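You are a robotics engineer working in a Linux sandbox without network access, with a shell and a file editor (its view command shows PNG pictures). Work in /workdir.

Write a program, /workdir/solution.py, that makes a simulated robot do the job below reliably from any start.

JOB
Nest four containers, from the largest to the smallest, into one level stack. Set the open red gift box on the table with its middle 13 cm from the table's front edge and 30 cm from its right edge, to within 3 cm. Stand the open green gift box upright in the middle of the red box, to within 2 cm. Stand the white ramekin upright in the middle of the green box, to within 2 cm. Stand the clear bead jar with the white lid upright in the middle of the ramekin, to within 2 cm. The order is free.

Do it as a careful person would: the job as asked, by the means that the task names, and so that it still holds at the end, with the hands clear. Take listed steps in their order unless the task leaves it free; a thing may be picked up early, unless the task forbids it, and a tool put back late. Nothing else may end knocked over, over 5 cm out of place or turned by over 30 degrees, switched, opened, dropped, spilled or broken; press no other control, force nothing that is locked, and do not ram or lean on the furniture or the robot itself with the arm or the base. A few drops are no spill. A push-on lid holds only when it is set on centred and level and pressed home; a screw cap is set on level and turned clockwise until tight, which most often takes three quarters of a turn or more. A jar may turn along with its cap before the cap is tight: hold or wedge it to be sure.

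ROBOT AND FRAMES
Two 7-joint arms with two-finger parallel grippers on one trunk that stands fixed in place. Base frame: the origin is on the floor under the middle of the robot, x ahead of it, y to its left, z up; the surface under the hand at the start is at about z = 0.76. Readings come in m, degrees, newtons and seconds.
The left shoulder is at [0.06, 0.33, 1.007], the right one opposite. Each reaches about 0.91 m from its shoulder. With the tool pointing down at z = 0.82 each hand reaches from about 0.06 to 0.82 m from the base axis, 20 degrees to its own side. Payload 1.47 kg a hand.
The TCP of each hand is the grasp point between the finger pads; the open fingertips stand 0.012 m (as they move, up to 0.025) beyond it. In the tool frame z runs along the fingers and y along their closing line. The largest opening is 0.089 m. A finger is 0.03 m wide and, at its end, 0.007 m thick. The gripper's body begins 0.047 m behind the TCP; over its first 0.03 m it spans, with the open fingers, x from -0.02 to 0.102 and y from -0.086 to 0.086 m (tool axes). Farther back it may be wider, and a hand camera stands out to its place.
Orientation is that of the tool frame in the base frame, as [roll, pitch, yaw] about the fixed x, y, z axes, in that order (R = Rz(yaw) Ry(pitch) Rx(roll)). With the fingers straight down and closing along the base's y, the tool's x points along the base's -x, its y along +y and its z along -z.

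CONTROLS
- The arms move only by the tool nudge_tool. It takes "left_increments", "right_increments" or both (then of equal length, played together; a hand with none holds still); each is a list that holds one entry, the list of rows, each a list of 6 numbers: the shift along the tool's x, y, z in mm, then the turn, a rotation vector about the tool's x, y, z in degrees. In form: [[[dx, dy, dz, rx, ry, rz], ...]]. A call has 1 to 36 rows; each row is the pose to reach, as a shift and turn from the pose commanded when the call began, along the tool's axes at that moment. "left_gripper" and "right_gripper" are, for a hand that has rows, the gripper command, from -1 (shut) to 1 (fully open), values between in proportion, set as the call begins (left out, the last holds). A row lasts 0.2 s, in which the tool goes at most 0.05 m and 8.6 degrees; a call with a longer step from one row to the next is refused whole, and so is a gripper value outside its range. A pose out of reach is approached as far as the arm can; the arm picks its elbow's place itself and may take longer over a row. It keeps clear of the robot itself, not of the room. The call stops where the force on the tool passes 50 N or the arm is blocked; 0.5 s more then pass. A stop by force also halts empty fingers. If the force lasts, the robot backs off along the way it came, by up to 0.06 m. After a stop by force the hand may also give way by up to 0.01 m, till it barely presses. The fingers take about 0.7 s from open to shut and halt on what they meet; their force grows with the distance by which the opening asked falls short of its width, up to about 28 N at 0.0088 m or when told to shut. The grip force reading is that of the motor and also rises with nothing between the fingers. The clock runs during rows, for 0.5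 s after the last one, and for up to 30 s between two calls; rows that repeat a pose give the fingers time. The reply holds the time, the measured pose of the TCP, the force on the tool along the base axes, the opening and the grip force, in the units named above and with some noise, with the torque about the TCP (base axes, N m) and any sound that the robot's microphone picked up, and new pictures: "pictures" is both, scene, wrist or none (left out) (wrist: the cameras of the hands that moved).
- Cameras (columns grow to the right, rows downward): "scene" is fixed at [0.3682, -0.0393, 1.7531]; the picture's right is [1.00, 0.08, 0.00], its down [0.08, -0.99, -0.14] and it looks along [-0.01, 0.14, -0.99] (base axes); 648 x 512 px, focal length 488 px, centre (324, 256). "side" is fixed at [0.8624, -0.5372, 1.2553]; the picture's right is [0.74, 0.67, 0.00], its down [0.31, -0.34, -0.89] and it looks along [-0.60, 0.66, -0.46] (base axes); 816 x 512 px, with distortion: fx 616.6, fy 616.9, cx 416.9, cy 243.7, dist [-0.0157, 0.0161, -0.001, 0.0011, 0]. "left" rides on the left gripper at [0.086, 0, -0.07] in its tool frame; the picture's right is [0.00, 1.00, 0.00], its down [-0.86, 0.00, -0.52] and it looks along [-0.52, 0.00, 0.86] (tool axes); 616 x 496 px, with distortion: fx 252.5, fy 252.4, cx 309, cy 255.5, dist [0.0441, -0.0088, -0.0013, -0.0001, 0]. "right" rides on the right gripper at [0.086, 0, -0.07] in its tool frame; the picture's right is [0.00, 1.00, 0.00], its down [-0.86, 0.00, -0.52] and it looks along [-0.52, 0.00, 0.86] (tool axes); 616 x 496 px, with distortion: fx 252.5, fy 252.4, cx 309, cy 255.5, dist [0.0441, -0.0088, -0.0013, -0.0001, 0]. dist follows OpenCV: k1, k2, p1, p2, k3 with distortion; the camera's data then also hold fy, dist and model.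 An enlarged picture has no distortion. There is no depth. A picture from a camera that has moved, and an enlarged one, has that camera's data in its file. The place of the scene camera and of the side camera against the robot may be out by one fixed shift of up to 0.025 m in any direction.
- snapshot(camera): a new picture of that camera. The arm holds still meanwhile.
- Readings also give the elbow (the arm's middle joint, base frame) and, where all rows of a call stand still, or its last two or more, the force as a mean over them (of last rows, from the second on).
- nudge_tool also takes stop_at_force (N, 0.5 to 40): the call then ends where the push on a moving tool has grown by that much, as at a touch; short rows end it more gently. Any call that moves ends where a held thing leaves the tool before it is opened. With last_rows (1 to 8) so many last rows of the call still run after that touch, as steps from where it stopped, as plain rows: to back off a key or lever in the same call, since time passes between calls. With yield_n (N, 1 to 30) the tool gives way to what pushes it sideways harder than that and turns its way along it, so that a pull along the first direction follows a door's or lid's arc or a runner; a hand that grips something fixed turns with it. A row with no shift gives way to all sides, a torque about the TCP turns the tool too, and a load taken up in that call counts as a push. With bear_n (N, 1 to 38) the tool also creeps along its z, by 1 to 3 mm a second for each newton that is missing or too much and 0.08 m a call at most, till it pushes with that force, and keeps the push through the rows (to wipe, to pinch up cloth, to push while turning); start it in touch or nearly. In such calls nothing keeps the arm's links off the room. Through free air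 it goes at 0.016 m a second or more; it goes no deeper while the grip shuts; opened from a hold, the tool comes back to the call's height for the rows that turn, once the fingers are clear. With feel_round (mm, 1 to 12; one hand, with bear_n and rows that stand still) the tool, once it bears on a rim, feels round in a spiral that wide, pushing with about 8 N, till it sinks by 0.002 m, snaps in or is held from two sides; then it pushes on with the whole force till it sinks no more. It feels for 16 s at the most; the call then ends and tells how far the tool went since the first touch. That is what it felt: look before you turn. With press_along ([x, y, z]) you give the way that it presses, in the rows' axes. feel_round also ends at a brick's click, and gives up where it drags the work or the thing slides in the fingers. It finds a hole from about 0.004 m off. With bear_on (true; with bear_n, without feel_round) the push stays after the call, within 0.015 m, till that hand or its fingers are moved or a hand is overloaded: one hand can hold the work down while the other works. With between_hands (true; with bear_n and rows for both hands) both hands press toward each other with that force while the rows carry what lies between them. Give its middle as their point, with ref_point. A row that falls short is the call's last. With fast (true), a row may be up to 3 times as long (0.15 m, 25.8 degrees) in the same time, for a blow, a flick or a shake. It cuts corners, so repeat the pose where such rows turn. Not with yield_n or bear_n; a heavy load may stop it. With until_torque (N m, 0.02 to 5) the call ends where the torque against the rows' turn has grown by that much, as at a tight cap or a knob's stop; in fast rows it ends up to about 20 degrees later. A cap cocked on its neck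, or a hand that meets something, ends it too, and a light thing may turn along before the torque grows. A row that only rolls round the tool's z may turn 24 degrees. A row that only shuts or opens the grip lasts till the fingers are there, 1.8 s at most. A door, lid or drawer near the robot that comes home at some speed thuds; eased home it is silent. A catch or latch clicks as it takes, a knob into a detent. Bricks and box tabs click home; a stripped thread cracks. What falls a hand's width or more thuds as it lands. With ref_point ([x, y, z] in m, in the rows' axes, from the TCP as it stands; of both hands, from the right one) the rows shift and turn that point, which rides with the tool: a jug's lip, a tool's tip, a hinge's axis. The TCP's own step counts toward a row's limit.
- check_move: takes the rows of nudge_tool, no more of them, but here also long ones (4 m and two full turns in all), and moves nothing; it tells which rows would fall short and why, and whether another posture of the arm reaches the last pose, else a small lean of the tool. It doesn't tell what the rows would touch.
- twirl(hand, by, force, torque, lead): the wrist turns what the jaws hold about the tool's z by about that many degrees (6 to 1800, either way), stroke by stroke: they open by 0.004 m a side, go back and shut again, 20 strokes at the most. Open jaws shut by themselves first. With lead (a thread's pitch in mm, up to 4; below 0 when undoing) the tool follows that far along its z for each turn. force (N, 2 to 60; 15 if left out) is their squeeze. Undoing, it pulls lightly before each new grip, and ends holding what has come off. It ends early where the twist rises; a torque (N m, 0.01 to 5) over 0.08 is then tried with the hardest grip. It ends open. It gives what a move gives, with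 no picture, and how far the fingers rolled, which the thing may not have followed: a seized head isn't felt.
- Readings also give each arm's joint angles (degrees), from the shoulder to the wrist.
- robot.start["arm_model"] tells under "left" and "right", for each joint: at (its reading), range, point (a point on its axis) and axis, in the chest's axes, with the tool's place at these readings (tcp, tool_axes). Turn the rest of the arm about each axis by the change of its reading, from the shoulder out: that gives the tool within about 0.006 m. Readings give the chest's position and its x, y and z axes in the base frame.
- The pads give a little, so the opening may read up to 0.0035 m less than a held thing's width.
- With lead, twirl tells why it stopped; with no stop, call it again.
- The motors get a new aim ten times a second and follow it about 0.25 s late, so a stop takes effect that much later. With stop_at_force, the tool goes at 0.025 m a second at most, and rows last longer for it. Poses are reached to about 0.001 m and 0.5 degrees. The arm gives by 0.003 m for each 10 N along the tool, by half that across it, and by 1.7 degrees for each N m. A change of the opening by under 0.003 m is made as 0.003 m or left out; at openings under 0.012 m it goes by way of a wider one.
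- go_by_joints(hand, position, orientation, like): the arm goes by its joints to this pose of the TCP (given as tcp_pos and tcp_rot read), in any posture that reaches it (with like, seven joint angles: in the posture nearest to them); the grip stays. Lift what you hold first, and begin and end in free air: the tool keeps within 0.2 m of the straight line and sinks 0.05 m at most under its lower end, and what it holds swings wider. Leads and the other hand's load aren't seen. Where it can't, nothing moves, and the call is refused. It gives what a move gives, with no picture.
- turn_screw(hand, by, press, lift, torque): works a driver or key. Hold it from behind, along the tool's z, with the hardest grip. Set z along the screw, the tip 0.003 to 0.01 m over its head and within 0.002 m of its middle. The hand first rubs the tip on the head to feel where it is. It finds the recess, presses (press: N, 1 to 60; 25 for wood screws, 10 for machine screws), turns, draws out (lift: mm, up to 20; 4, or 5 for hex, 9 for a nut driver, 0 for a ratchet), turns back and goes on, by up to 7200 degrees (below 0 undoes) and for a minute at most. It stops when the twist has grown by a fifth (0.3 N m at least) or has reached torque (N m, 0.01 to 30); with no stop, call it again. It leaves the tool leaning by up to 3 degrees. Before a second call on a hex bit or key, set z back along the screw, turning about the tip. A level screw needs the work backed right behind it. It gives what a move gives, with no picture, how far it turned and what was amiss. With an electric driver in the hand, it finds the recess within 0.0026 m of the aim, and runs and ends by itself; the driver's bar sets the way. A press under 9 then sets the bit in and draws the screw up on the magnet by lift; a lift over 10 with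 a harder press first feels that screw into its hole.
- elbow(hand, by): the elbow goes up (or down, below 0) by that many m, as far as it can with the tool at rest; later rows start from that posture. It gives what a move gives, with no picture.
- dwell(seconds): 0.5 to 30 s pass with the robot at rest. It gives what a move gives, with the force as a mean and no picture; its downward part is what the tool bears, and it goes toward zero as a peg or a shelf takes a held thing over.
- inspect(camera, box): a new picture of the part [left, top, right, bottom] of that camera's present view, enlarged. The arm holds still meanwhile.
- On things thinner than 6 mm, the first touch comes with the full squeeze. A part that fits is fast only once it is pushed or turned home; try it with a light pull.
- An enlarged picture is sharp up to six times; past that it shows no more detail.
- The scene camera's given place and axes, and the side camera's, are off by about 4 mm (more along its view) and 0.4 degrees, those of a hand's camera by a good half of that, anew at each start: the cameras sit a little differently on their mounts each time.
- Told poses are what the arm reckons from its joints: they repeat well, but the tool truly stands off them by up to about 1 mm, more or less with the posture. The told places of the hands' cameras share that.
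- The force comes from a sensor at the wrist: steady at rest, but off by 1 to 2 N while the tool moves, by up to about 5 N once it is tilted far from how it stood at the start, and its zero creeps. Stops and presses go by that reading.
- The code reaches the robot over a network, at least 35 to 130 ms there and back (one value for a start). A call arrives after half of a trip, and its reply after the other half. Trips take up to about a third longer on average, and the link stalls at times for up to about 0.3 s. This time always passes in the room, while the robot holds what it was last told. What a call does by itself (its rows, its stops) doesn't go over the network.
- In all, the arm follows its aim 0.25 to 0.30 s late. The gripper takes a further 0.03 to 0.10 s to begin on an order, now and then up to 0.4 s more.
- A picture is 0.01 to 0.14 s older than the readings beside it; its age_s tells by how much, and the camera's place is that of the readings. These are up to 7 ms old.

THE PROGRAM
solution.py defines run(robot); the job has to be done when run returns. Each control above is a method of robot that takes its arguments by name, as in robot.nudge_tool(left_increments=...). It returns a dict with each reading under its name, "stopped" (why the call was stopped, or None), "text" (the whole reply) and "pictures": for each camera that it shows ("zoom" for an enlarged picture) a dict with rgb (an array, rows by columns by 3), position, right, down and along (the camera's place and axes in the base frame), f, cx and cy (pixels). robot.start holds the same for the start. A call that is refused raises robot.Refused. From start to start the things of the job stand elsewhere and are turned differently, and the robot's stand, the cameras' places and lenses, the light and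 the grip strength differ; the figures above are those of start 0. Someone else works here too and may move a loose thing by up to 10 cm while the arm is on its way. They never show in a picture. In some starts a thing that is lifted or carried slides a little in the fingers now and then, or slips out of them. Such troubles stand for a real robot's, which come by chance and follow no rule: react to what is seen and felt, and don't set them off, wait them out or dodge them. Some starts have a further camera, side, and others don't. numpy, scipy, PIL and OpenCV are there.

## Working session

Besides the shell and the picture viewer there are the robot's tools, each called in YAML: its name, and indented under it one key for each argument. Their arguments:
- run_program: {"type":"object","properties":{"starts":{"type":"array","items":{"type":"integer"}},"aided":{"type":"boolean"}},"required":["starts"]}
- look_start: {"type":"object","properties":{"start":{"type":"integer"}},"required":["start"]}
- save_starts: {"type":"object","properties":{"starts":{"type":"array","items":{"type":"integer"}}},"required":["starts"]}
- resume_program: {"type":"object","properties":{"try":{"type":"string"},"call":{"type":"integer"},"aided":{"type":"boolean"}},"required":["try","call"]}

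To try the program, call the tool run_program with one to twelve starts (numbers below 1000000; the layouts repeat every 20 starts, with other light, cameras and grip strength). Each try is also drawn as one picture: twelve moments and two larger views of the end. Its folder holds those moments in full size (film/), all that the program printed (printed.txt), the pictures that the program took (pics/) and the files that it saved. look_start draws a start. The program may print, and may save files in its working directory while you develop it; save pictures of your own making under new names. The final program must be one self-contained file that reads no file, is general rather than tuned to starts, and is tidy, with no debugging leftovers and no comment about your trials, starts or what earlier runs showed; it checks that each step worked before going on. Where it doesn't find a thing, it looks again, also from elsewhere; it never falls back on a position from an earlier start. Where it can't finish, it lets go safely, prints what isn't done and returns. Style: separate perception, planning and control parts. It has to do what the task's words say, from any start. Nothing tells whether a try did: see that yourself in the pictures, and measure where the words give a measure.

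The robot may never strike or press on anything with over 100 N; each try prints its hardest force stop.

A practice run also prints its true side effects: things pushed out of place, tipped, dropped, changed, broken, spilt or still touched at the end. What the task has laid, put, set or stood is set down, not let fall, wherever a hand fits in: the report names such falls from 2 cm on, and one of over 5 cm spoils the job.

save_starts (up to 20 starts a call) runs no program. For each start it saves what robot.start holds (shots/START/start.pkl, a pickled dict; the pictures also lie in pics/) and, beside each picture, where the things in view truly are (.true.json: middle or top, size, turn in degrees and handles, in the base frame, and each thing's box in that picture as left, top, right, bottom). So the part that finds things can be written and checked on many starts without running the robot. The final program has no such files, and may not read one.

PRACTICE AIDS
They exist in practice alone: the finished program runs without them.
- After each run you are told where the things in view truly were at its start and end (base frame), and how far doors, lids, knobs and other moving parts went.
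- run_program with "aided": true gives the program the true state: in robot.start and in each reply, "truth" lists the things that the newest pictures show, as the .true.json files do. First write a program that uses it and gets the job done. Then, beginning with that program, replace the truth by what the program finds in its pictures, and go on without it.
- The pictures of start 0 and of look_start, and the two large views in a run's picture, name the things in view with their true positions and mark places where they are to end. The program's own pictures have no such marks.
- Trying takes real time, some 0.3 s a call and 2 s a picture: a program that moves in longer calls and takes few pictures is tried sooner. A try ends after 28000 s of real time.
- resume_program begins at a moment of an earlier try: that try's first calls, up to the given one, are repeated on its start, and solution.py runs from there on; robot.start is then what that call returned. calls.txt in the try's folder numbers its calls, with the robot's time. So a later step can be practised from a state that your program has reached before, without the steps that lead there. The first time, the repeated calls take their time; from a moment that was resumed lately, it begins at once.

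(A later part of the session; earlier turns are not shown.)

run_program:
  starts: [20,21,22,23,24,25,26,27,28,29,30,31]
  aided: true

```text
start 20: the program ran to its end; ended at 173 s after 101 calls; force stops 0; side effects: none; picture: runs/009_start20/film.png
truly, at the start (base frame, m): gift box middle [0.38, 0.17, 0.781], turned -90.0 degrees; table front strip top [0.385, 0.55, 0.76], turned -90.0 degrees; gift box middle [0.367, 0.355, 0.786], turned -90.0 degrees; gift box top [0.38, 0.17, 0.764], turned -90.0 degrees; ramekin middle [0.444, -0.203, 0.783], turned -36.0 degrees; green parcel top [0.367, 0.355, 0.764], turned -90.0 degrees; bead jar middle [0.665, -0.022, 0.8], turned 143.0 degrees; dish top [0.444, -0.203, 0.768], turned -36.0 degrees; embossing folder lid middle [0.639, -0.154, 0.798], turned to -0.0 degrees (shut 0.0, open 115.0); press bed middle [0.64, -0.155, 0.791], slid to 0.0 (shut 0.0, open 0.21); bead jar lid middle [0.665, -0.022, 0.838], turned 143.0 degrees; green card offcut middle [0.66, -0.295, 0.76], turned -19.0 degrees; press crank middle [0.765, -0.253, 0.884], turned to 0.0 degrees (shut 0.0, open 360.0); steel tweezers middle [0.612, 0.233, 0.764], turned 177.0 degrees; press roller middle [0.765, -0.155, 0.817], turned to 0.0 degrees (shut 0.0, open 360.0); tweezer leg middle [0.621, 0.237, 0.764], turned to -0.0 degrees (shut 0.0, open 5.0)
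truly, at the end (base frame, m): gift box middle [0.38, -0.049, 0.781], turned -89.0 degrees; table front strip top [0.385, 0.55, 0.76], turned -90.0 degrees; gift box middle [0.383, -0.05, 0.79], turned -89.0 degrees; gift box top [0.38, -0.049, 0.764], turned -89.0 degrees; ramekin middle [0.382, -0.046, 0.791], turned -36.0 degrees; green parcel top [0.383, -0.05, 0.768], turned -89.0 degrees; bead jar middle [0.382, -0.046, 0.816], turned 143.0 degrees; dish top [0.382, -0.046, 0.776], turned -36.0 degrees; gem picker pen middle [0.612, 0.291, 0.765], turned 83.0 degrees
truly, parts that move: embossing folder lid turns from 0 (shut) to 115 (open) degrees: -0 at the start, -0 to -0 on the way, -0 at the end; press bed slides from 0 (shut) to 210 (open) mm: 0 at the start, 0 to 0 on the way, 0 at the end; press crank turns from 0 (shut) to 360 (open) degrees: 0 at the start, 0 to 0 on the way, 0 at the end; press roller turns from 0 (shut) to 360 (open) degrees: 0 at the start, 0 to 0 on the way, 0 at the end; tweezer leg turns from 0 (shut) to 5 (open) degrees: -0 at the start, -0 to -0 on the way, -0 at the end; gold gem box lid turns from 0 (shut) to 150 (open) degrees: -0 at the start, -0 to -0 on the way, -0 at the end; star punch lever turns from 0 (shut) to 21 (open) degrees: -0 at the start, -0 to -0 on the way, -0 at the end; hole punch lever turns from 0 (shut) to 21 (open) degrees: -0 at the start, -0 to -0 on the way, -0 at the end
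Setback: the green box is no longer where it was.
All four containers are nested in their place.
time 173 cpu 15

start 21: the program ran to its end; ended at 168 s after 95 calls; force stops 0; side effects: none; picture: runs/009_start21/film.png
truly, at the start (base frame, m): gift box middle [0.406, 0.119, 0.781], turned -60.0 degrees; table front strip top [0.385, 0.5, 0.76], turned -90.0 degrees; gift box middle [0.364, 0.324, 0.786], turned -90.0 degrees; gift box top [0.406, 0.119, 0.764], turned -60.0 degrees; ramekin middle [0.514, -0.304, 0.783], turned -28.0 degrees; green parcel top [0.364, 0.324, 0.764], turned -90.0 degrees; bead jar middle [0.607, 0.031, 0.8], turned -100.0 degrees; dish top [0.514, -0.304, 0.768], turned -28.0 degrees; bead jar lid middle [0.607, 0.031, 0.838], turned -100.0 degrees; steel tweezers middle [0.612, 0.182, 0.764], turned 177.0 degrees; tweezer leg middle [0.621, 0.187, 0.764], turned to -0.0 degrees (shut 0.0, open 5.0); gem picker pen middle [0.612, 0.24, 0.765], turned 83.0 degrees; embossing folder lid middle [0.639, -0.204, 0.798], turned to -0.0 degrees (shut 0.0, open 115.0); press bed middle [0.64, -0.205, 0.791], slid to 0.0 (shut 0.0, open 0.21); gold gem box lid middle [0.723, 0.125, 0.776], turned to -0.0 degrees (shut 0.0, open 150.0); glue cap middle [0.715, 0.26, 0.77], turned -90.0 degrees
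truly, at the end (base frame, m): gift box middle [0.381, -0.101, 0.781], turned -90.0 degrees; table front strip top [0.385, 0.5, 0.76], turned -90.0 degrees; gift box middle [0.378, -0.101, 0.79], turned -90.0 degrees; gift box top [0.381, -0.101, 0.764], turned -90.0 degrees; ramekin middle [0.377, -0.104, 0.791], turned -27.0 degrees; green parcel top [0.378, -0.101, 0.768], turned -90.0 degrees; bead jar middle [0.377, -0.104, 0.816], turned -100.0 degrees; dish top [0.377, -0.104, 0.776], turned -27.0 degrees; bead jar lid middle [0.377, -0.104, 0.854], turned -100.0 degrees
truly, parts that move: tweezer leg turns from 0 (shut) to 5 (open) degrees: -0 at the start, -0 to -0 on the way, -0 at the end; embossing folder lid turns from 0 (shut) to 115 (open) degrees: -0 at the start, -0 to -0 on the way, -0 at the end; press bed slides from 0 (shut) to 210 (open) mm: 0 at the start, 0 to 0 on the way, 0 at the end; gold gem box lid turns from 0 (shut) to 150 (open) degrees: -0 at the start, -0 to -0 on the way, -0 at the end; press roller turns from 0 (shut) to 360 (open) degrees: 0 at the start, 0 to 0 on the way, 0 at the end; press crank turns from 0 (shut) to 360 (open) degrees: 0 at the start, 0 to 0 on the way, 0 at the end; star punch lever turns from 0 (shut) to 21 (open) degrees: -0 at the start, -0 to -0 on the way, -0 at the end; hole punch lever turns from 0 (shut) to 21 (open) degrees: -0 at the start, -0 to -0 on the way, -0 at the end
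All four containers are nested in their place.
time 168 cpu 18

start 22: the program ran to its end; ended at 168 s after 101 calls; force stops 0; side effects: none; picture: runs/009_start22/film.png
truly, at the start (base frame, m): gift box middle [0.353, 0.131, 0.781], turned -89.0 degrees; table front strip top [0.385, 0.5, 0.76], turned -90.0 degrees; gift box middle [0.331, 0.286, 0.786], turned -90.0 degrees; gift box top [0.353, 0.131, 0.764], turned -89.0 degrees; ramekin middle [0.406, -0.246, 0.783], turned -170.0 degrees; green parcel top [0.331, 0.286, 0.764], turned -90.0 degrees; bead jar middle [0.623, 0.105, 0.8], turned -54.0 degrees; dish top [0.406, -0.246, 0.768], turned -170.0 degrees; bead jar lid middle [0.623, 0.105, 0.838], turned -54.0 degrees; embossing folder lid middle [0.639, -0.204, 0.798], turned to -0.0 degrees (shut 0.0, open 115.0); press bed middle [0.64, -0.205, 0.791], slid to 0.0 (shut 0.0, open 0.21); press crank middle [0.765, -0.303, 0.884], turned to 0.0 degrees (shut 0.0, open 360.0); steel tweezers middle [0.612, 0.182, 0.764], turned 177.0 degrees; tweezer leg middle [0.621, 0.187, 0.764], turned to -0.0 degrees (shut 0.0, open 5.0); green card offcut middle [0.66, -0.345, 0.76], turned -19.0 degrees; gem picker pen middle [0.612, 0.24, 0.765], turned 83.0 degrees
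truly, at the end (base frame, m): gift box middle [0.38, -0.098, 0.781], turned -90.0 degrees; table front strip top [0.385, 0.5, 0.76], turned -90.0 degrees; gift box middle [0.376, -0.098, 0.79], turned -90.0 degrees; gift box top [0.38, -0.098, 0.764], turned -90.0 degrees; ramekin middle [0.376, -0.093, 0.791], turned -169.0 degrees; green parcel top [0.376, -0.098, 0.768], turned -90.0 degrees; bead jar middle [0.375, -0.092, 0.816], turned -55.0 degrees; dish top [0.376, -0.093, 0.776], turned -169.0 degrees; bead jar lid middle [0.375, -0.092, 0.854], turned -55.0 degrees
truly, parts that move: embossing folder lid turns from 0 (shut) to 115 (open) degrees: -0 at the start, -0 to -0 on the way, -0 at the end; press bed slides from 0 (shut) to 210 (open) mm: 0 at the start, 0 to 0 on the way, 0 at the end; press crank turns from 0 (shut) to 360 (open) degrees: 0 at the start, 0 to 0 on the way, 0 at the end; tweezer leg turns from 0 (shut) to 5 (open) degrees: -0 at the start, -0 to -0 on the way, -0 at the end; gold gem box lid turns from 0 (shut) to 150 (open) degrees: -0 at the start, -0 to -0 on the way, -0 at the end; press roller turns from 0 (shut) to 360 (open) degrees: 0 at the start, 0 to 0 on the way, 0 at the end; silver gem box lid turns from 0 (shut) to 150 (open) degrees: -0 at the start, -0 to -0 on the way, -0 at the end; hole punch lever turns from 0 (shut) to 21 (open) degrees: -0 at the start, -0 to -0 on the way, -0 at the end
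Setback: the red box is no longer where it was.
All four containers are nested in their place.
time 168 cpu 20

start 23: the program ran to its end; ended at 59 s after 29 calls; force stops 0; side effects: none; picture: runs/009_start23/film.png
truly, at the start (base frame, m): gift box middle [0.43, 0.17, 0.781], turned -90.0 degrees; table front strip top [0.435, 0.55, 0.76], turned -90.0 degrees; gift box middle [0.392, 0.329, 0.786], turned -90.0 degrees; gift box top [0.43, 0.17, 0.764], turned -90.0 degrees; ramekin middle [0.457, -0.231, 0.783], turned -77.0 degrees; bead jar middle [0.71, 0.024, 0.8], turned -63.0 degrees; dish top [0.457, -0.231, 0.768], turned -77.0 degrees; steel tweezers middle [0.662, 0.232, 0.764], turned 177.0 degrees; tweezer leg middle [0.671, 0.237, 0.764], turned to -0.0 degrees (shut 0.0, open 5.0); gem picker pen middle [0.662, 0.29, 0.765], turned 83.0 degrees; bead jar lid middle [0.71, 0.024, 0.838], turned -63.0 degrees; gold gem box lid middle [0.773, 0.175, 0.776], turned to -0.0 degrees (shut 0.0, open 150.0); glue cap middle [0.765, 0.31, 0.77], turned -90.0 degrees; gold gem box middle [0.775, 0.175, 0.768], turned -104.0 degrees; triangular gem tray middle [0.835, 0.257, 0.764], turned -78.0 degrees; silver gem box lid middle [0.843, 0.172, 0.776], turned to -0.0 degrees (shut 0.0, open 150.0)
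truly, at the end (base frame, m): gift box middle [0.43, 0.17, 0.781], turned -90.0 degrees; table front strip top [0.435, 0.55, 0.76], turned -90.0 degrees; gift box middle [0.392, 0.329, 0.786], turned -90.0 degrees; gift box top [0.43, 0.17, 0.764], turned -90.0 degrees; ramekin middle [0.457, -0.231, 0.783], turned -77.0 degrees; green parcel top [0.392, 0.329, 0.764], turned -90.0 degrees; bead jar middle [0.71, 0.024, 0.8], turned -63.0 degrees; dish top [0.457, -0.231, 0.768], turned -77.0 degrees
truly, parts that move: tweezer leg turns from 0 (shut) to 5 (open) degrees: -0 at the start, -0 to -0 on the way, -0 at the end; gold gem box lid turns from 0 (shut) to 150 (open) degrees: -0 at the start, -0 to -0 on the way, -0 at the end; silver gem box lid turns from 0 (shut) to 150 (open) degrees: -0 at the start, -0 to -0 on the way, -0 at the end; embossing folder lid turns from 0 (shut) to 115 (open) degrees: -0 at the start, -0 to -0 on the way, -0 at the end; press bed slides from 0 (shut) to 210 (open) mm: 0 at the start, 0 to 0 on the way, 0 at the end; press crank turns from 0 (shut) to 360 (open) degrees: 0 at the start, 0 to 0 on the way, 0 at the end; press roller turns from 0 (shut) to 360 (open) degrees: 0 at the start, 0 to 0 on the way, 0 at the end
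Not in place: red box, green box, ramekin, bead jar.
time 59 cpu 16

start 24: the program ran to its end; ended at 158 s after 93 calls; force stops 0; side effects: none; picture: runs/009_start24/film.png
truly, at the start (base frame, m): gift box middle [0.38, 0.12, 0.781], turned -90.0 degrees; table front strip top [0.385, 0.5, 0.76], turned -90.0 degrees; gift box middle [0.408, 0.281, 0.786], turned -90.0 degrees; gift box top [0.38, 0.12, 0.764], turned -90.0 degrees; ramekin middle [0.354, -0.279, 0.783], turned -28.0 degrees; green parcel top [0.408, 0.281, 0.764], turned -90.0 degrees; bead jar middle [0.527, 0.097, 0.8], turned 169.0 degrees; dish top [0.354, -0.279, 0.768], turned -28.0 degrees; bead jar lid middle [0.527, 0.097, 0.838], turned 169.0 degrees; embossing folder lid middle [0.639, -0.204, 0.798], turned to -0.0 degrees (shut 0.0, open 115.0); press bed middle [0.64, -0.205, 0.791], slid to 0.0 (shut 0.0, open 0.21); press crank middle [0.765, -0.303, 0.884], turned to 0.0 degrees (shut 0.0, open 360.0); green card offcut middle [0.66, -0.345, 0.76], turned -19.0 degrees; steel tweezers middle [0.612, 0.182, 0.764], turned 177.0 degrees; tweezer leg middle [0.621, 0.187, 0.764], turned to -0.0 degrees (shut 0.0, open 5.0); gem picker pen middle [0.612, 0.24, 0.765], turned 83.0 degrees
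truly, at the end (base frame, m): gift box middle [0.38, -0.1, 0.781], turned -90.0 degrees; table front strip top [0.385, 0.5, 0.76], turned -90.0 degrees; gift box middle [0.384, -0.101, 0.79], turned -90.0 degrees; gift box top [0.38, -0.1, 0.764], turned -90.0 degrees; ramekin middle [0.383, -0.104, 0.791], turned -29.0 degrees; green parcel top [0.384, -0.101, 0.768], turned -90.0 degrees; bead jar middle [0.381, -0.105, 0.816], turned 170.0 degrees; dish top [0.383, -0.104, 0.776], turned -29.0 degrees; bead jar lid middle [0.381, -0.105, 0.854], turned 170.0 degrees
truly, parts that move: embossing folder lid turns from 0 (shut) to 115 (open) degrees: -0 at the start, -0 to -0 on the way, -0 at the end; press bed slides from 0 (shut) to 210 (open) mm: 0 at the start, 0 to 0 on the way, 0 at the end; press crank turns from 0 (shut) to 360 (open) degrees: 0 at the start, 0 to 0 on the way, 0 at the end; tweezer leg turns from 0 (shut) to 5 (open) degrees: -0 at the start, -0 to -0 on the way, -0 at the end; gold gem box lid turns from 0 (shut) to 150 (open) degrees: -0 at the start, -0 to -0 on the way, -0 at the end; press roller turns from 0 (shut) to 360 (open) degrees: 0 at the start, 0 to 0 on the way, 0 at the end; silver gem box lid turns from 0 (shut) to 150 (open) degrees: -0 at the start, -0 to -0 on the way, -0 at the end
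All four containers are nested in their place.
time 158 cpu 12

start 25: the program ran to its end; ended at 165 s after 93 calls; force stops 0; side effects: none; picture: runs/009_start25/film.png
truly, at the start (base frame, m): gift box middle [0.424, 0.102, 0.781], turned 112.0 degrees; table front strip top [0.385, 0.5, 0.76], turned -90.0 degrees; gift box middle [0.441, 0.29, 0.786], turned -90.0 degrees; gift box top [0.424, 0.102, 0.764], turned 112.0 degrees; ramekin middle [0.445, -0.264, 0.783], turned -94.0 degrees; green parcel top [0.441, 0.29, 0.764], turned -90.0 degrees; bead jar middle [0.641, 0.123, 0.8], turned -170.0 degrees; dish top [0.445, -0.264, 0.768], turned -94.0 degrees; bead jar lid middle [0.641, 0.123, 0.838], turned -170.0 degrees; steel tweezers middle [0.612, 0.182, 0.764], turned 177.0 degrees; tweezer leg middle [0.621, 0.187, 0.764], turned to -0.0 degrees (shut 0.0, open 5.0); gem picker pen middle [0.612, 0.24, 0.765], turned 83.0 degrees; embossing folder lid middle [0.639, -0.204, 0.798], turned to -0.0 degrees (shut 0.0, open 115.0); press bed middle [0.64, -0.205, 0.791], slid to 0.0 (shut 0.0, open 0.21); gold gem box lid middle [0.723, 0.125, 0.776], turned to -0.0 degrees (shut 0.0, open 150.0); gold gem box middle [0.725, 0.125, 0.768], turned -104.0 degrees
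truly, at the end (base frame, m): gift box middle [0.38, -0.099, 0.781], turned 90.0 degrees; table front strip top [0.385, 0.5, 0.76], turned -90.0 degrees; gift box middle [0.384, -0.099, 0.79], turned -90.0 degrees; gift box top [0.38, -0.099, 0.764], turned 90.0 degrees; ramekin middle [0.383, -0.102, 0.791], turned -94.0 degrees; green parcel top [0.384, -0.099, 0.768], turned -90.0 degrees; bead jar middle [0.382, -0.102, 0.816], turned -170.0 degrees; dish top [0.383, -0.102, 0.776], turned -94.0 degrees; bead jar lid middle [0.382, -0.102, 0.854], turned -170.0 degrees
truly, parts that move: tweezer leg turns from 0 (shut) to 5 (open) degrees: -0 at the start, -0 to -0 on the way, -0 at the end; embossing folder lid turns from 0 (shut) to 115 (open) degrees: -0 at the start, -0 to -0 on the way, -0 at the end; press bed slides from 0 (shut) to 210 (open) mm: 0 at the start, 0 to 0 on the way, 0 at the end; gold gem box lid turns from 0 (shut) to 150 (open) degrees: -0 at the start, -0 to -0 on the way, -0 at the end; silver gem box lid turns from 0 (shut) to 150 (open) degrees: -0 at the start, -0 to -0 on the way, -0 at the end; press roller turns from 0 (shut) to 360 (open) degrees: 0 at the start, 0 to 0 on the way, 0 at the end; press crank turns from 0 (shut) to 360 (open) degrees: 0 at the start, 0 to 0 on the way, 0 at the end; star punch lever turns from 0 (shut) to 21 (open) degrees: -0 at the start, -0 to -0 on the way, -0 at the end
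All four containers are nested in their place.
time 165 cpu 15

start 26: the program ran to its end; ended at 160 s after 93 calls; force stops 0; side effects: none; picture: runs/009_start26/film.png
truly, at the start (base frame, m): gift box middle [0.33, 0.12, 0.781], turned -90.0 degrees; table front strip top [0.335, 0.5, 0.76], turned -90.0 degrees; gift box middle [0.319, 0.315, 0.786], turned -90.0 degrees; gift box top [0.33, 0.12, 0.764], turned -90.0 degrees; ramekin middle [0.281, -0.236, 0.783], turned -165.0 degrees; green parcel top [0.319, 0.315, 0.764], turned -90.0 degrees; bead jar middle [0.631, 0.003, 0.8], turned -142.0 degrees; dish top [0.281, -0.236, 0.768], turned -165.0 degrees; embossing folder lid middle [0.589, -0.204, 0.798], turned to -0.0 degrees (shut 0.0, open 115.0); press bed middle [0.59, -0.205, 0.791], slid to 0.0 (shut 0.0, open 0.21); steel tweezers middle [0.562, 0.182, 0.764], turned 177.0 degrees; tweezer leg middle [0.571, 0.187, 0.764], turned to -0.0 degrees (shut 0.0, open 5.0); bead jar lid middle [0.631, 0.003, 0.838], turned -142.0 degrees; gem picker pen middle [0.562, 0.24, 0.765], turned 83.0 degrees; press crank middle [0.715, -0.303, 0.884], turned to 0.0 degrees (shut 0.0, open 360.0); gold gem box lid middle [0.673, 0.125, 0.776], turned to -0.0 degrees (shut 0.0, open 150.0)
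truly, at the end (base frame, m): gift box middle [0.332, -0.102, 0.781], turned -90.0 degrees; table front strip top [0.335, 0.5, 0.76], turned -90.0 degrees; gift box middle [0.329, -0.102, 0.79], turned -91.0 degrees; gift box top [0.332, -0.102, 0.764], turned -90.0 degrees; ramekin middle [0.328, -0.107, 0.791], turned -104.0 degrees; green parcel top [0.329, -0.102, 0.768], turned -91.0 degrees; bead jar middle [0.328, -0.108, 0.816], turned -142.0 degrees; dish top [0.328, -0.107, 0.776], turned -104.0 degrees; bead jar lid middle [0.328, -0.108, 0.854], turned -142.0 degrees; green card offcut middle [0.61, -0.345, 0.76], turned -19.0 degrees; craft mat middle [0.642, 0.5, 0.761], turned -90.0 degrees; craft glue bottle middle [0.671, 0.497, 0.774], turned -57.0 degrees; cream card sheet middle [0.68, -0.6, 0.821], its own corners [[0.601, -0.499, 0.82], [0.611, -0.709, 0.82], [0.759, -0.701, 0.82], [0.748, -0.491, 0.82]], 100% lying open; rainbow gift tag middle [0.656, 0.542, 0.763], turned -83.0 degrees; gem picker pen middle [0.562, 0.24, 0.765], turned 83.0 degrees; red gift tag middle [0.667, 0.415, 0.762], turned -88.0 degrees
truly, parts that move: embossing folder lid turns from 0 (shut) to 115 (open) degrees: -0 at the start, -0 to -0 on the way, -0 at the end; press bed slides from 0 (shut) to 210 (open) mm: 0 at the start, 0 to 0 on the way, 0 at the end; tweezer leg turns from 0 (shut) to 5 (open) degrees: -0 at the start, -0 to -0 on the way, -0 at the end; press crank turns from 0 (shut) to 360 (open) degrees: 0 at the start, 0 to 0 on the way, 0 at the end; gold gem box lid turns from 0 (shut) to 150 (open) degrees: -0 at the start, -0 to -0 on the way, -0 at the end; press roller turns from 0 (shut) to 360 (open) degrees: 0 at the start, 0 to 0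 on the way, 0 at the end; hole punch lever turns from 0 (shut) to 21 (open) degrees: -0 at the start, -0 to -0 on the way, -0 at the end; star punch lever turns from 0 (shut) to 21 (open) degrees: -0 at the start, -0 to -0 on the way, -0 at the end
All four containers are nested in their place.
time 160 cpu 15

start 27: the program ran to its end; ended at 152 s after 95 calls; force stops 0; side effects: none; picture: runs/009_start27/film.png
truly, at the start (base frame, m): gift box middle [0.371, 0.063, 0.781], turned -178.0 degrees; table front strip top [0.385, 0.45, 0.76], turned -90.0 degrees; gift box middle [0.419, 0.238, 0.786], turned -90.0 degrees; gift box top [0.371, 0.063, 0.764], turned -178.0 degrees; ramekin middle [0.461, -0.339, 0.783], turned 169.0 degrees; green parcel top [0.419, 0.238, 0.764], turned -90.0 degrees; bead jar middle [0.523, 0.047, 0.8], turned 47.0 degrees; dish top [0.461, -0.339, 0.768], turned 169.0 degrees; bead jar lid middle [0.523, 0.047, 0.838], turned 47.0 degrees; embossing folder lid middle [0.639, -0.254, 0.798], turned to -0.0 degrees (shut 0.0, open 115.0); press bed middle [0.64, -0.255, 0.791], slid to 0.0 (shut 0.0, open 0.21); green card offcut middle [0.66, -0.395, 0.76], turned -19.0 degrees; press crank middle [0.765, -0.353, 0.884], turned to 0.0 degrees (shut 0.0, open 360.0); gem picker pen middle [0.612, 0.19, 0.765], turned 83.0 degrees; tweezer leg middle [0.621, 0.137, 0.764], turned to -0.0 degrees (shut 0.0, open 5.0); steel tweezers middle [0.612, 0.132, 0.764], turned 177.0 degrees
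truly, at the end (base frame, m): gift box middle [0.38, -0.149, 0.781], turned -180.0 degrees; table front strip top [0.385, 0.45, 0.76], turned -90.0 degrees; gift box middle [0.384, -0.15, 0.79], turned -90.0 degrees; gift box top [0.38, -0.149, 0.764], turned -180.0 degrees; ramekin middle [0.383, -0.153, 0.791], turned 168.0 degrees; green parcel top [0.384, -0.15, 0.768], turned -90.0 degrees; bead jar middle [0.382, -0.153, 0.816], turned 47.0 degrees; dish top [0.383, -0.153, 0.776], turned 168.0 degrees; bead jar lid middle [0.382, -0.153, 0.854], turned 47.0 degrees; green card offcut middle [0.66, -0.395, 0.76], turned -19.0 degrees
truly, parts that move: embossing folder lid turns from 0 (shut) to 115 (open) degrees: -0 at the start, -0 to -0 on the way, -0 at the end; press bed slides from 0 (shut) to 210 (open) mm: 0 at the start, 0 to 0 on the way, 0 at the end; press crank turns from 0 (shut) to 360 (open) degrees: 0 at the start, 0 to 0 on the way, 0 at the end; tweezer leg turns from 0 (shut) to 5 (open) degrees: -0 at the start, -0 to -0 on the way, -0 at the end; gold gem box lid turns from 0 (shut) to 150 (open) degrees: -0 at the start, -0 to -0 on the way, -0 at the end; press roller turns from 0 (shut) to 360 (open) degrees: 0 at the start, 0 to 0 on the way, 0 at the end; star punch lever turns from 0 (shut) to 21 (open) degrees: -0 at the start, -0 to -0 on the way, -0 at the end; silver gem box lid turns from 0 (shut) to 150 (open) degrees: -0 at the start, -0 to -0 on the way, -0 at the end
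All four containers are nested in their place.
time 152 cpu 11

start 28: the program ran to its end; ended at 150 s after 92 calls; force stops 0; side effects: none; picture: runs/009_start28/film.png
truly, at the start (base frame, m): gift box middle [0.33, 0.07, 0.781], turned -90.0 degrees; table front strip top [0.335, 0.45, 0.76], turned -90.0 degrees; gift box middle [0.342, 0.236, 0.786], turned -90.0 degrees; gift box top [0.33, 0.07, 0.764], turned -90.0 degrees; ramekin middle [0.353, -0.318, 0.783], turned 45.0 degrees; green parcel top [0.342, 0.236, 0.764], turned -90.0 degrees; bead jar middle [0.55, -0.033, 0.8], turned 60.0 degrees; dish top [0.353, -0.318, 0.768], turned 45.0 degrees; embossing folder lid middle [0.589, -0.254, 0.798], turned to -0.0 degrees (shut 0.0, open 115.0); bead jar lid middle [0.55, -0.033, 0.838], turned 60.0 degrees; press bed middle [0.59, -0.255, 0.791], slid to 0.0 (shut 0.0, open 0.21); green card offcut middle [0.61, -0.395, 0.76], turned -19.0 degrees; press crank middle [0.715, -0.353, 0.884], turned to 0.0 degrees (shut 0.0, open 360.0); steel tweezers middle [0.562, 0.132, 0.764], turned 177.0 degrees; tweezer leg middle [0.571, 0.137, 0.764], turned to -0.0 degrees (shut 0.0, open 5.0); gem picker pen middle [0.562, 0.19, 0.765], turned 83.0 degrees
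truly, at the end (base frame, m): gift box middle [0.331, -0.147, 0.781], turned -90.0 degrees; table front strip top [0.335, 0.45, 0.76], turned -90.0 degrees; gift box middle [0.328, -0.148, 0.79], turned -90.0 degrees; gift box top [0.331, -0.147, 0.764], turned -90.0 degrees; ramekin middle [0.327, -0.151, 0.791], turned 44.0 degrees; green parcel top [0.328, -0.148, 0.768], turned -90.0 degrees; bead jar middle [0.325, -0.151, 0.816], turned 60.0 degrees; dish top [0.327, -0.151, 0.776], turned 44.0 degrees; bead jar lid middle [0.325, -0.151, 0.854], turned 60.0 degrees; green card offcut middle [0.61, -0.395, 0.76], turned -19.0 degrees; embossing folder lid middle [0.589, -0.254, 0.798], turned to -0.0 degrees (shut 0.0, open 115.0); craft mat middle [0.642, 0.45, 0.761], turned -90.0 degrees; press bed middle [0.59, -0.255, 0.791], slid to 0.0 (shut 0.0, open 0.21); craft glue bottle middle [0.671, 0.447, 0.774], turned -57.0 degrees; rainbow gift tag middle [0.656, 0.492, 0.763], turned -83.0 degrees; press crank middle [0.715, -0.353, 0.884], turned to 0.0 degrees (shut 0.0, open 360.0)
truly, parts that move: embossing folder lid turns from 0 (shut) to 115 (open) degrees: -0 at the start, -0 to -0 on the way, -0 at the end; press bed slides from 0 (shut) to 210 (open) mm: 0 at the start, 0 to 0 on the way, 0 at the end; press crank turns from 0 (shut) to 360 (open) degrees: 0 at the start, 0 to 0 on the way, 0 at the end; tweezer leg turns from 0 (shut) to 5 (open) degrees: -0 at the start, -0 to -0 on the way, -0 at the end; gold gem box lid turns from 0 (shut) to 150 (open) degrees: -0 at the start, -0 to -0 on the way, -0 at the end; silver gem box lid turns from 0 (shut) to 150 (open) degrees: -0 at the start, -0 to -0 on the way, -0 at the end; press roller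 turns from 0 (shut) to 360 (open) degrees: 0 at the start, 0 to 0 on the way, 0 at the end; hole punch lever turns from 0 (shut) to 21 (open) degrees: -0 at the start, -0 to -0 on the way, -0 at the end
All four containers are nested in their place.
time 150 cpu 16

start 29: the program ran to its end; ended at 156 s after 95 calls; force stops 0; side effects: none; picture: runs/009_start29/film.png
truly, at the start (base frame, m): gift box middle [0.351, 0.063, 0.781], turned -72.0 degrees; table front strip top [0.335, 0.45, 0.76], turned -90.0 degrees; gift box middle [0.302, 0.267, 0.786], turned -90.0 degrees; gift box top [0.351, 0.063, 0.764], turned -72.0 degrees; ramekin middle [0.449, -0.329, 0.783], turned 134.0 degrees; green parcel top [0.302, 0.267, 0.764], turned -90.0 degrees; bead jar middle [0.574, -0.029, 0.8], turned -51.0 degrees; dish top [0.449, -0.329, 0.768], turned 134.0 degrees; bead jar lid middle [0.574, -0.029, 0.838], turned -51.0 degrees; steel tweezers middle [0.562, 0.132, 0.764], turned 177.0 degrees; tweezer leg middle [0.571, 0.137, 0.764], turned to -0.0 degrees (shut 0.0, open 5.0); gem picker pen middle [0.562, 0.19, 0.765], turned 83.0 degrees; embossing folder lid middle [0.589, -0.254, 0.798], turned to -0.0 degrees (shut 0.0, open 115.0); press bed middle [0.59, -0.255, 0.791], slid to 0.0 (shut 0.0, open 0.21); gold gem box lid middle [0.673, 0.075, 0.776], turned to -0.0 degrees (shut 0.0, open 150.0); glue cap middle [0.665, 0.21, 0.77], turned -90.0 degrees
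truly, at the end (base frame, m): gift box middle [0.331, -0.148, 0.781], turned -90.0 degrees; table front strip top [0.335, 0.45, 0.76], turned -90.0 degrees; gift box middle [0.327, -0.148, 0.79], turned -90.0 degrees; gift box top [0.331, -0.148, 0.764], turned -90.0 degrees; ramekin middle [0.327, -0.152, 0.791], turned 132.0 degrees; green parcel top [0.327, -0.148, 0.768], turned -90.0 degrees; bead jar middle [0.326, -0.153, 0.816], turned -50.0 degrees; dish top [0.327, -0.152, 0.776], turned 132.0 degrees; bead jar lid middle [0.326, -0.153, 0.854], turned -50.0 degrees; green card offcut middle [0.61, -0.395, 0.76], turned -19.0 degrees; craft mat middle [0.642, 0.45, 0.761], turned -90.0 degrees; embossing folder lid middle [0.589, -0.254, 0.798], turned to -0.0 degrees (shut 0.0, open 115.0); craft glue bottle middle [0.671, 0.447, 0.774], turned -57.0 degrees; press bed middle [0.59, -0.255, 0.791], slid to 0.0 (shut 0.0, open 0.21); rainbow gift tag middle [0.656, 0.492, 0.763], turned -83.0 degrees; press crank middle [0.715, -0.353, 0.884], turned to 0.0 degrees (shut 0.0, open 360.0)
truly, parts that move: tweezer leg turns from 0 (shut) to 5 (open) degrees: -0 at the start, -0 to -0 on the way, -0 at the end; embossing folder lid turns from 0 (shut) to 115 (open) degrees: -0 at the start, -0 to -0 on the way, -0 at the end; press bed slides from 0 (shut) to 210 (open) mm: 0 at the start, 0 to 0 on the way, 0 at the end; gold gem box lid turns from 0 (shut) to 150 (open) degrees: -0 at the start, -0 to -0 on the way, -0 at the end; press crank turns from 0 (shut) to 360 (open) degrees: 0 at the start, 0 to 0 on the way, 0 at the end; press roller turns from 0 (shut) to 360 (open) degrees: 0 at the start, 0 to 0 on the way, 0 at the end; star punch lever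 turns from 0 (shut) to 21 (open) degrees: -0 at the start, -0 to -0 on the way, -0 at the end; hole punch lever turns from 0 (shut) to 21 (open) degrees: -0 at the start, -0 to -0 on the way, -0 at the end
All four containers are nested in their place.
time 156 cpu 12

start 30: the program ran to its end; ended at 182 s after 103 calls; force stops 0; side effects: none; picture: runs/009_start30/film.png
truly, at the start (base frame, m): gift box middle [0.294, 0.158, 0.781], turned -63.0 degrees; gift box middle [0.267, 0.366, 0.786], turned -90.0 degrees; gift box top [0.294, 0.158, 0.764], turned -63.0 degrees; ramekin middle [0.446, -0.235, 0.783], turned -115.0 degrees; green parcel top [0.267, 0.366, 0.764], turned -90.0 degrees; bead jar middle [0.55, 0.012, 0.8], turned 134.0 degrees; dish top [0.446, -0.235, 0.768], turned -115.0 degrees; gem picker pen middle [0.562, 0.29, 0.765], turned 83.0 degrees; tweezer leg middle [0.571, 0.237, 0.764], turned to -0.0 degrees (shut 0.0, open 5.0); steel tweezers middle [0.562, 0.232, 0.764], turned 177.0 degrees; embossing folder lid middle [0.589, -0.154, 0.798], turned to -0.0 degrees (shut 0.0, open 115.0); bead jar lid middle [0.55, 0.012, 0.838], turned 134.0 degrees; glue cap middle [0.665, 0.31, 0.77], turned -90.0 degrees; press bed middle [0.59, -0.155, 0.791], slid to 0.0 (shut 0.0, open 0.21); gold gem box lid middle [0.673, 0.175, 0.776], turned to -0.0 degrees (shut 0.0, open 150.0); gold gem box middle [0.675, 0.175, 0.768], turned -104.0 degrees
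truly, at the end (base frame, m): gift box middle [0.329, -0.049, 0.781], turned -90.0 degrees; gift box middle [0.325, -0.05, 0.79], turned -90.0 degrees; gift box top [0.329, -0.049, 0.764], turned -90.0 degrees; ramekin middle [0.325, -0.052, 0.791], turned -114.0 degrees; green parcel top [0.325, -0.05, 0.768], turned -90.0 degrees; bead jar middle [0.324, -0.053, 0.816], turned 134.0 degrees; dish top [0.325, -0.052, 0.776], turned -114.0 degrees; gem picker pen middle [0.562, 0.29, 0.765], turned 83.0 degrees; cream card sheet middle [0.68, -0.55, 0.821], its own corners [[0.601, -0.449, 0.82], [0.611, -0.659, 0.82], [0.759, -0.651, 0.82], [0.748, -0.441, 0.82]], 100% lying open; craft mat middle [0.642, 0.55, 0.761], turned -90.0 degrees; craft glue bottle middle [0.671, 0.547, 0.774], turned -57.0 degrees; red gift tag middle [0.667, 0.465, 0.762], turned -88.0 degrees; gold glitter word middle [0.665, 0.465, 0.763], turned -88.0 degrees; vellum backing middle [0.663, 0.466, 0.762], turned -88.0 degrees; green card offcut middle [0.61, -0.295, 0.76], turned -19.0 degrees; tweezer leg middle [0.571, 0.237, 0.764], turned to -0.0 degrees (shut 0.0, open 5.0)
truly, parts that move: tweezer leg turns from 0 (shut) to 5 (open) degrees: -0 at the start, -0 to -0 on the way, -0 at the end; embossing folder lid turns from 0 (shut) to 115 (open) degrees: -0 at the start, -0 to -0 on the way, -0 at the end; press bed slides from 0 (shut) to 210 (open) mm: 0 at the start, 0 to 0 on the way, 0 at the end; gold gem box lid turns from 0 (shut) to 150 (open) degrees: -0 at the start, -0 to -0 on the way, -0 at the end; silver gem box lid turns from 0 (shut) to 150 (open) degrees: -0 at the start, -0 to -0 on the way, -0 at the end; press crank turns from 0 (shut) to 360 (open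) degrees: 0 at the start, 0 to 0 on the way, 0 at the end; press roller turns from 0 (shut) to 360 (open) degrees: 0 at the start, 0 to 0 on the way, 0 at the end; star punch lever turns from 0 (shut) to 21 (open) degrees: -0 at the start, -0 to -0 on the way, -0 at the end
Setback: the green box is no longer where it was.
All four containers are nested in their place.
time 182 cpu 22

start 31: the program ran to its end; ended at 168 s after 93 calls; force stops 0; side effects: none; picture: runs/009_start31/film.png
truly, at the start (base frame, m): gift box middle [0.394, 0.175, 0.781], turned 26.0 degrees; table front strip top [0.385, 0.55, 0.76], turned -90.0 degrees; gift box middle [0.401, 0.349, 0.786], turned -90.0 degrees; gift box top [0.394, 0.175, 0.764], turned 26.0 degrees; ramekin middle [0.431, -0.251, 0.783], turned 10.0 degrees; green parcel top [0.401, 0.349, 0.764], turned -90.0 degrees; bead jar middle [0.55, 0.022, 0.8], turned -127.0 degrees; dish top [0.431, -0.251, 0.768], turned 10.0 degrees; bead jar lid middle [0.55, 0.022, 0.838], turned -127.0 degrees; steel tweezers middle [0.612, 0.232, 0.764], turned 177.0 degrees; tweezer leg middle [0.621, 0.237, 0.764], turned to -0.0 degrees (shut 0.0, open 5.0); gem picker pen middle [0.612, 0.29, 0.765], turned 83.0 degrees; embossing folder lid middle [0.639, -0.154, 0.798], turned to -0.0 degrees (shut 0.0, open 115.0); press bed middle [0.64, -0.155, 0.791], slid to 0.0 (shut 0.0, open 0.21); gold gem box lid middle [0.723, 0.175, 0.776], turned to -0.0 degrees (shut 0.0, open 150.0); gold gem box middle [0.725, 0.175, 0.768], turned -104.0 degrees
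truly, at the end (base frame, m): gift box middle [0.382, -0.048, 0.781], turned 0.0 degrees; table front strip top [0.385, 0.55, 0.76], turned -90.0 degrees; gift box middle [0.386, -0.048, 0.79], turned -90.0 degrees; gift box top [0.382, -0.048, 0.764], turned 0.0 degrees; ramekin middle [0.386, -0.051, 0.791], turned 11.0 degrees; green parcel top [0.386, -0.048, 0.768], turned -90.0 degrees; bead jar middle [0.385, -0.05, 0.816], turned -127.0 degrees; dish top [0.386, -0.051, 0.776], turned 11.0 degrees; gem picker pen middle [0.612, 0.29, 0.765], turned 83.0 degrees
truly, parts that move: tweezer leg turns from 0 (shut) to 5 (open) degrees: -0 at the start, -0 to -0 on the way, -0 at the end; embossing folder lid turns from 0 (shut) to 115 (open) degrees: -0 at the start, -0 to -0 on the way, -0 at the end; press bed slides from 0 (shut) to 210 (open) mm: 0 at the start, 0 to 0 on the way, 0 at the end; gold gem box lid turns from 0 (shut) to 150 (open) degrees: -0 at the start, -0 to -0 on the way, -0 at the end; press roller turns from 0 (shut) to 360 (open) degrees: 0 at the start, 0 to 0 on the way, 0 at the end; press crank turns from 0 (shut) to 360 (open) degrees: 0 at the start, 0 to 0 on the way, 0 at the end; star punch lever turns from 0 (shut) to 21 (open) degrees: -0 at the start, -0 to -0 on the way, -0 at the end
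All four containers are nested in their place.
time 168 cpu 18
```

```bash
cd /workdir; ls; ls runs | tail -30; cat runs/009_start23/debug.txt | head -60; cat runs/009_start23/printed.txt; ls runs/009_start23/pics
```

```text
build.sh
dev
pics
runs
shots
solution.py
src
start0
006_start7
006_start8
006_start9
007_start10
007_start11
007_start12
007_start13
007_start14
007_start15
007_start16
007_start17
007_start18
007_start19
008_start0
008_start1
008_start2
008_start3
008_start4
009_start20
009_start21
009_start22
009_start23
009_start24
009_start25
009_start26
009_start27
009_start28
009_start29
009_start30
009_start31
t3 right n9 g1.0 -> [0.3366, -0.4793, 1.0497] [180.0, -0.1, 151.7] w0.0888 F[0.0, 0.1, 0.1] 
t5 left n7 g1.0 -> [0.3399, 0.2011, 1.0804] [180.0, 0.1, -180.0] w0.0888 F[-0.1, 0.0, 0.0] 
picture 3 {'camera': 'left'}
t8 left n9 g1.0 -> [0.3367, 0.4791, 1.0491] [-179.8, -0.1, -151.6] w0.0888 F[0.3, -0.3, 0.0] 
t10 right n7 g1.0 -> [0.3404, -0.2598, 1.0803] [-179.9, 0.1, -179.8] w0.0888 F[-0.1, -0.1, 0.1] 
picture 6 {'camera': 'right'}
picture 7 {'camera': 'scene'}
   locate red box: [0.4301, 0.1696, 0.7603] yaw -0.3 tilt 0.0 TRUE [0.43, 0.17] z0.76 yaw -90.0 tilt 0
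   locate green box: [0.3915, 0.3264, 0.76] yaw 90.0 tilt 0.0 TRUE [0.392, 0.329] z0.76 yaw -90.0 tilt 0
   locate ramekin: [0.457, -0.2356, 0.76] yaw -0.0 tilt 0.0 TRUE [0.457, -0.231] z0.76 yaw -77.0 tilt 0
   locate bead jar: [0.7101, 0.0217, 0.76] yaw -0.0 tilt 0.0 TRUE [0.71, 0.024] z0.76 yaw -63.0 tilt 0
t22 right n7 g1.0 -> [0.3365, -0.4798, 1.0497] [-179.9, 0.0, 151.3] w0.0888 F[-0.1, 0.0, -0.1] 
t26 left n13 g1.0 -> [0.5206, 0.0487, 1.0787] [179.6, -0.3, -179.9] w0.0888 F[0.2, 0.3, 0.1] 
picture 10 {'camera': 'left'}
t29 left n13 g1.0 -> [0.338, 0.4805, 1.0476] [-179.8, 0.1, -152.0] w0.0888 F[0.2, 0.0, -0.1] 
t32 right n11 g1.0 -> [0.5196, -0.1487, 1.0807] [179.7, 0.1, -179.7] w0.0888 F[-0.2, 0.4, 0.1] 
picture 13 {'camera': 'right'}
picture 14 {'camera': 'scene'}
t38 right n11 g1.0 -> [0.3369, -0.48, 1.0508] [-179.9, -0.1, 151.5] w0.0888 F[0.0, 0.3, -0.2] 
t40 left n7 g1.0 -> [0.5009, 0.3614, 1.0807] [-179.8, 0.1, -175.8] w0.0888 F[0.1, 0.0, 0.1] 
picture 17 {'camera': 'left'}
t42 left n7 g1.0 -> [0.3368, 0.4794, 1.0507] [179.8, -0.2, -151.6] w0.0888 F[0.2, -0.1, 0.1] 
t44 right n6 g1.0 -> [0.4699, -0.3823, 1.0803] [-179.7, 0.2, 172.5] w0.0888 F[0.1, 0.0, 0.0] 
picture 20 {'camera': 'right'}
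picture 21 {'camera': 'scene'}
t48 right n6 g1.0 -> [0.3374, -0.4795, 1.0502] [179.8, -0.1, 151.8] w0.0888 F[0.0, 0.0, 0.2] 
t49 left n3 g1.0 -> [0.3789, 0.4574, 1.0797] [180.0, 0.2, -158.2] w0.0888 F[0.1, 0.1, 0.1] 
picture 24 {'camera': 'left'}
t50 left n3 g1.0 -> [0.338, 0.4794, 1.0498] [180.0, 0.2, -151.9] w0.0888 F[0.5, 0.3, 0.3] 
t54 right n12 g1.0 -> [0.319, -0.0504, 1.0788] [-179.9, -0.3, -179.8] w0.0888 F[0.4, 0.2, -0.2] 
picture 27 {'camera': 'right'}
picture 28 {'camera': 'scene'}
t59 right n12 g1.0 -> [0.3378, -0.4798, 1.0499] [-180.0, -0.1, 151.7] w0.0888 F[0.3, 0.2, 0.1] 
Not in place: red box, green box, ramekin, bead jar.
time 59 cpu 16
000_left.json
000_left.png
000_right.json
000_right.png
000_scene.json
000_scene.png
000_side.json
000_side.png
003_left.json
003_left.png
007_right.json
007_right.png
008_scene.json
008_scene.png
012_left.json
012_left.png
016_right.json
016_right.png
017_scene.json
017_scene.png
021_left.json
021_left.png
024_right.json
024_right.png
025_scene.json
025_scene.png
028_left.json
028_left.png
032_right.json
032_right.png
033_scene.json
033_scene.png
```

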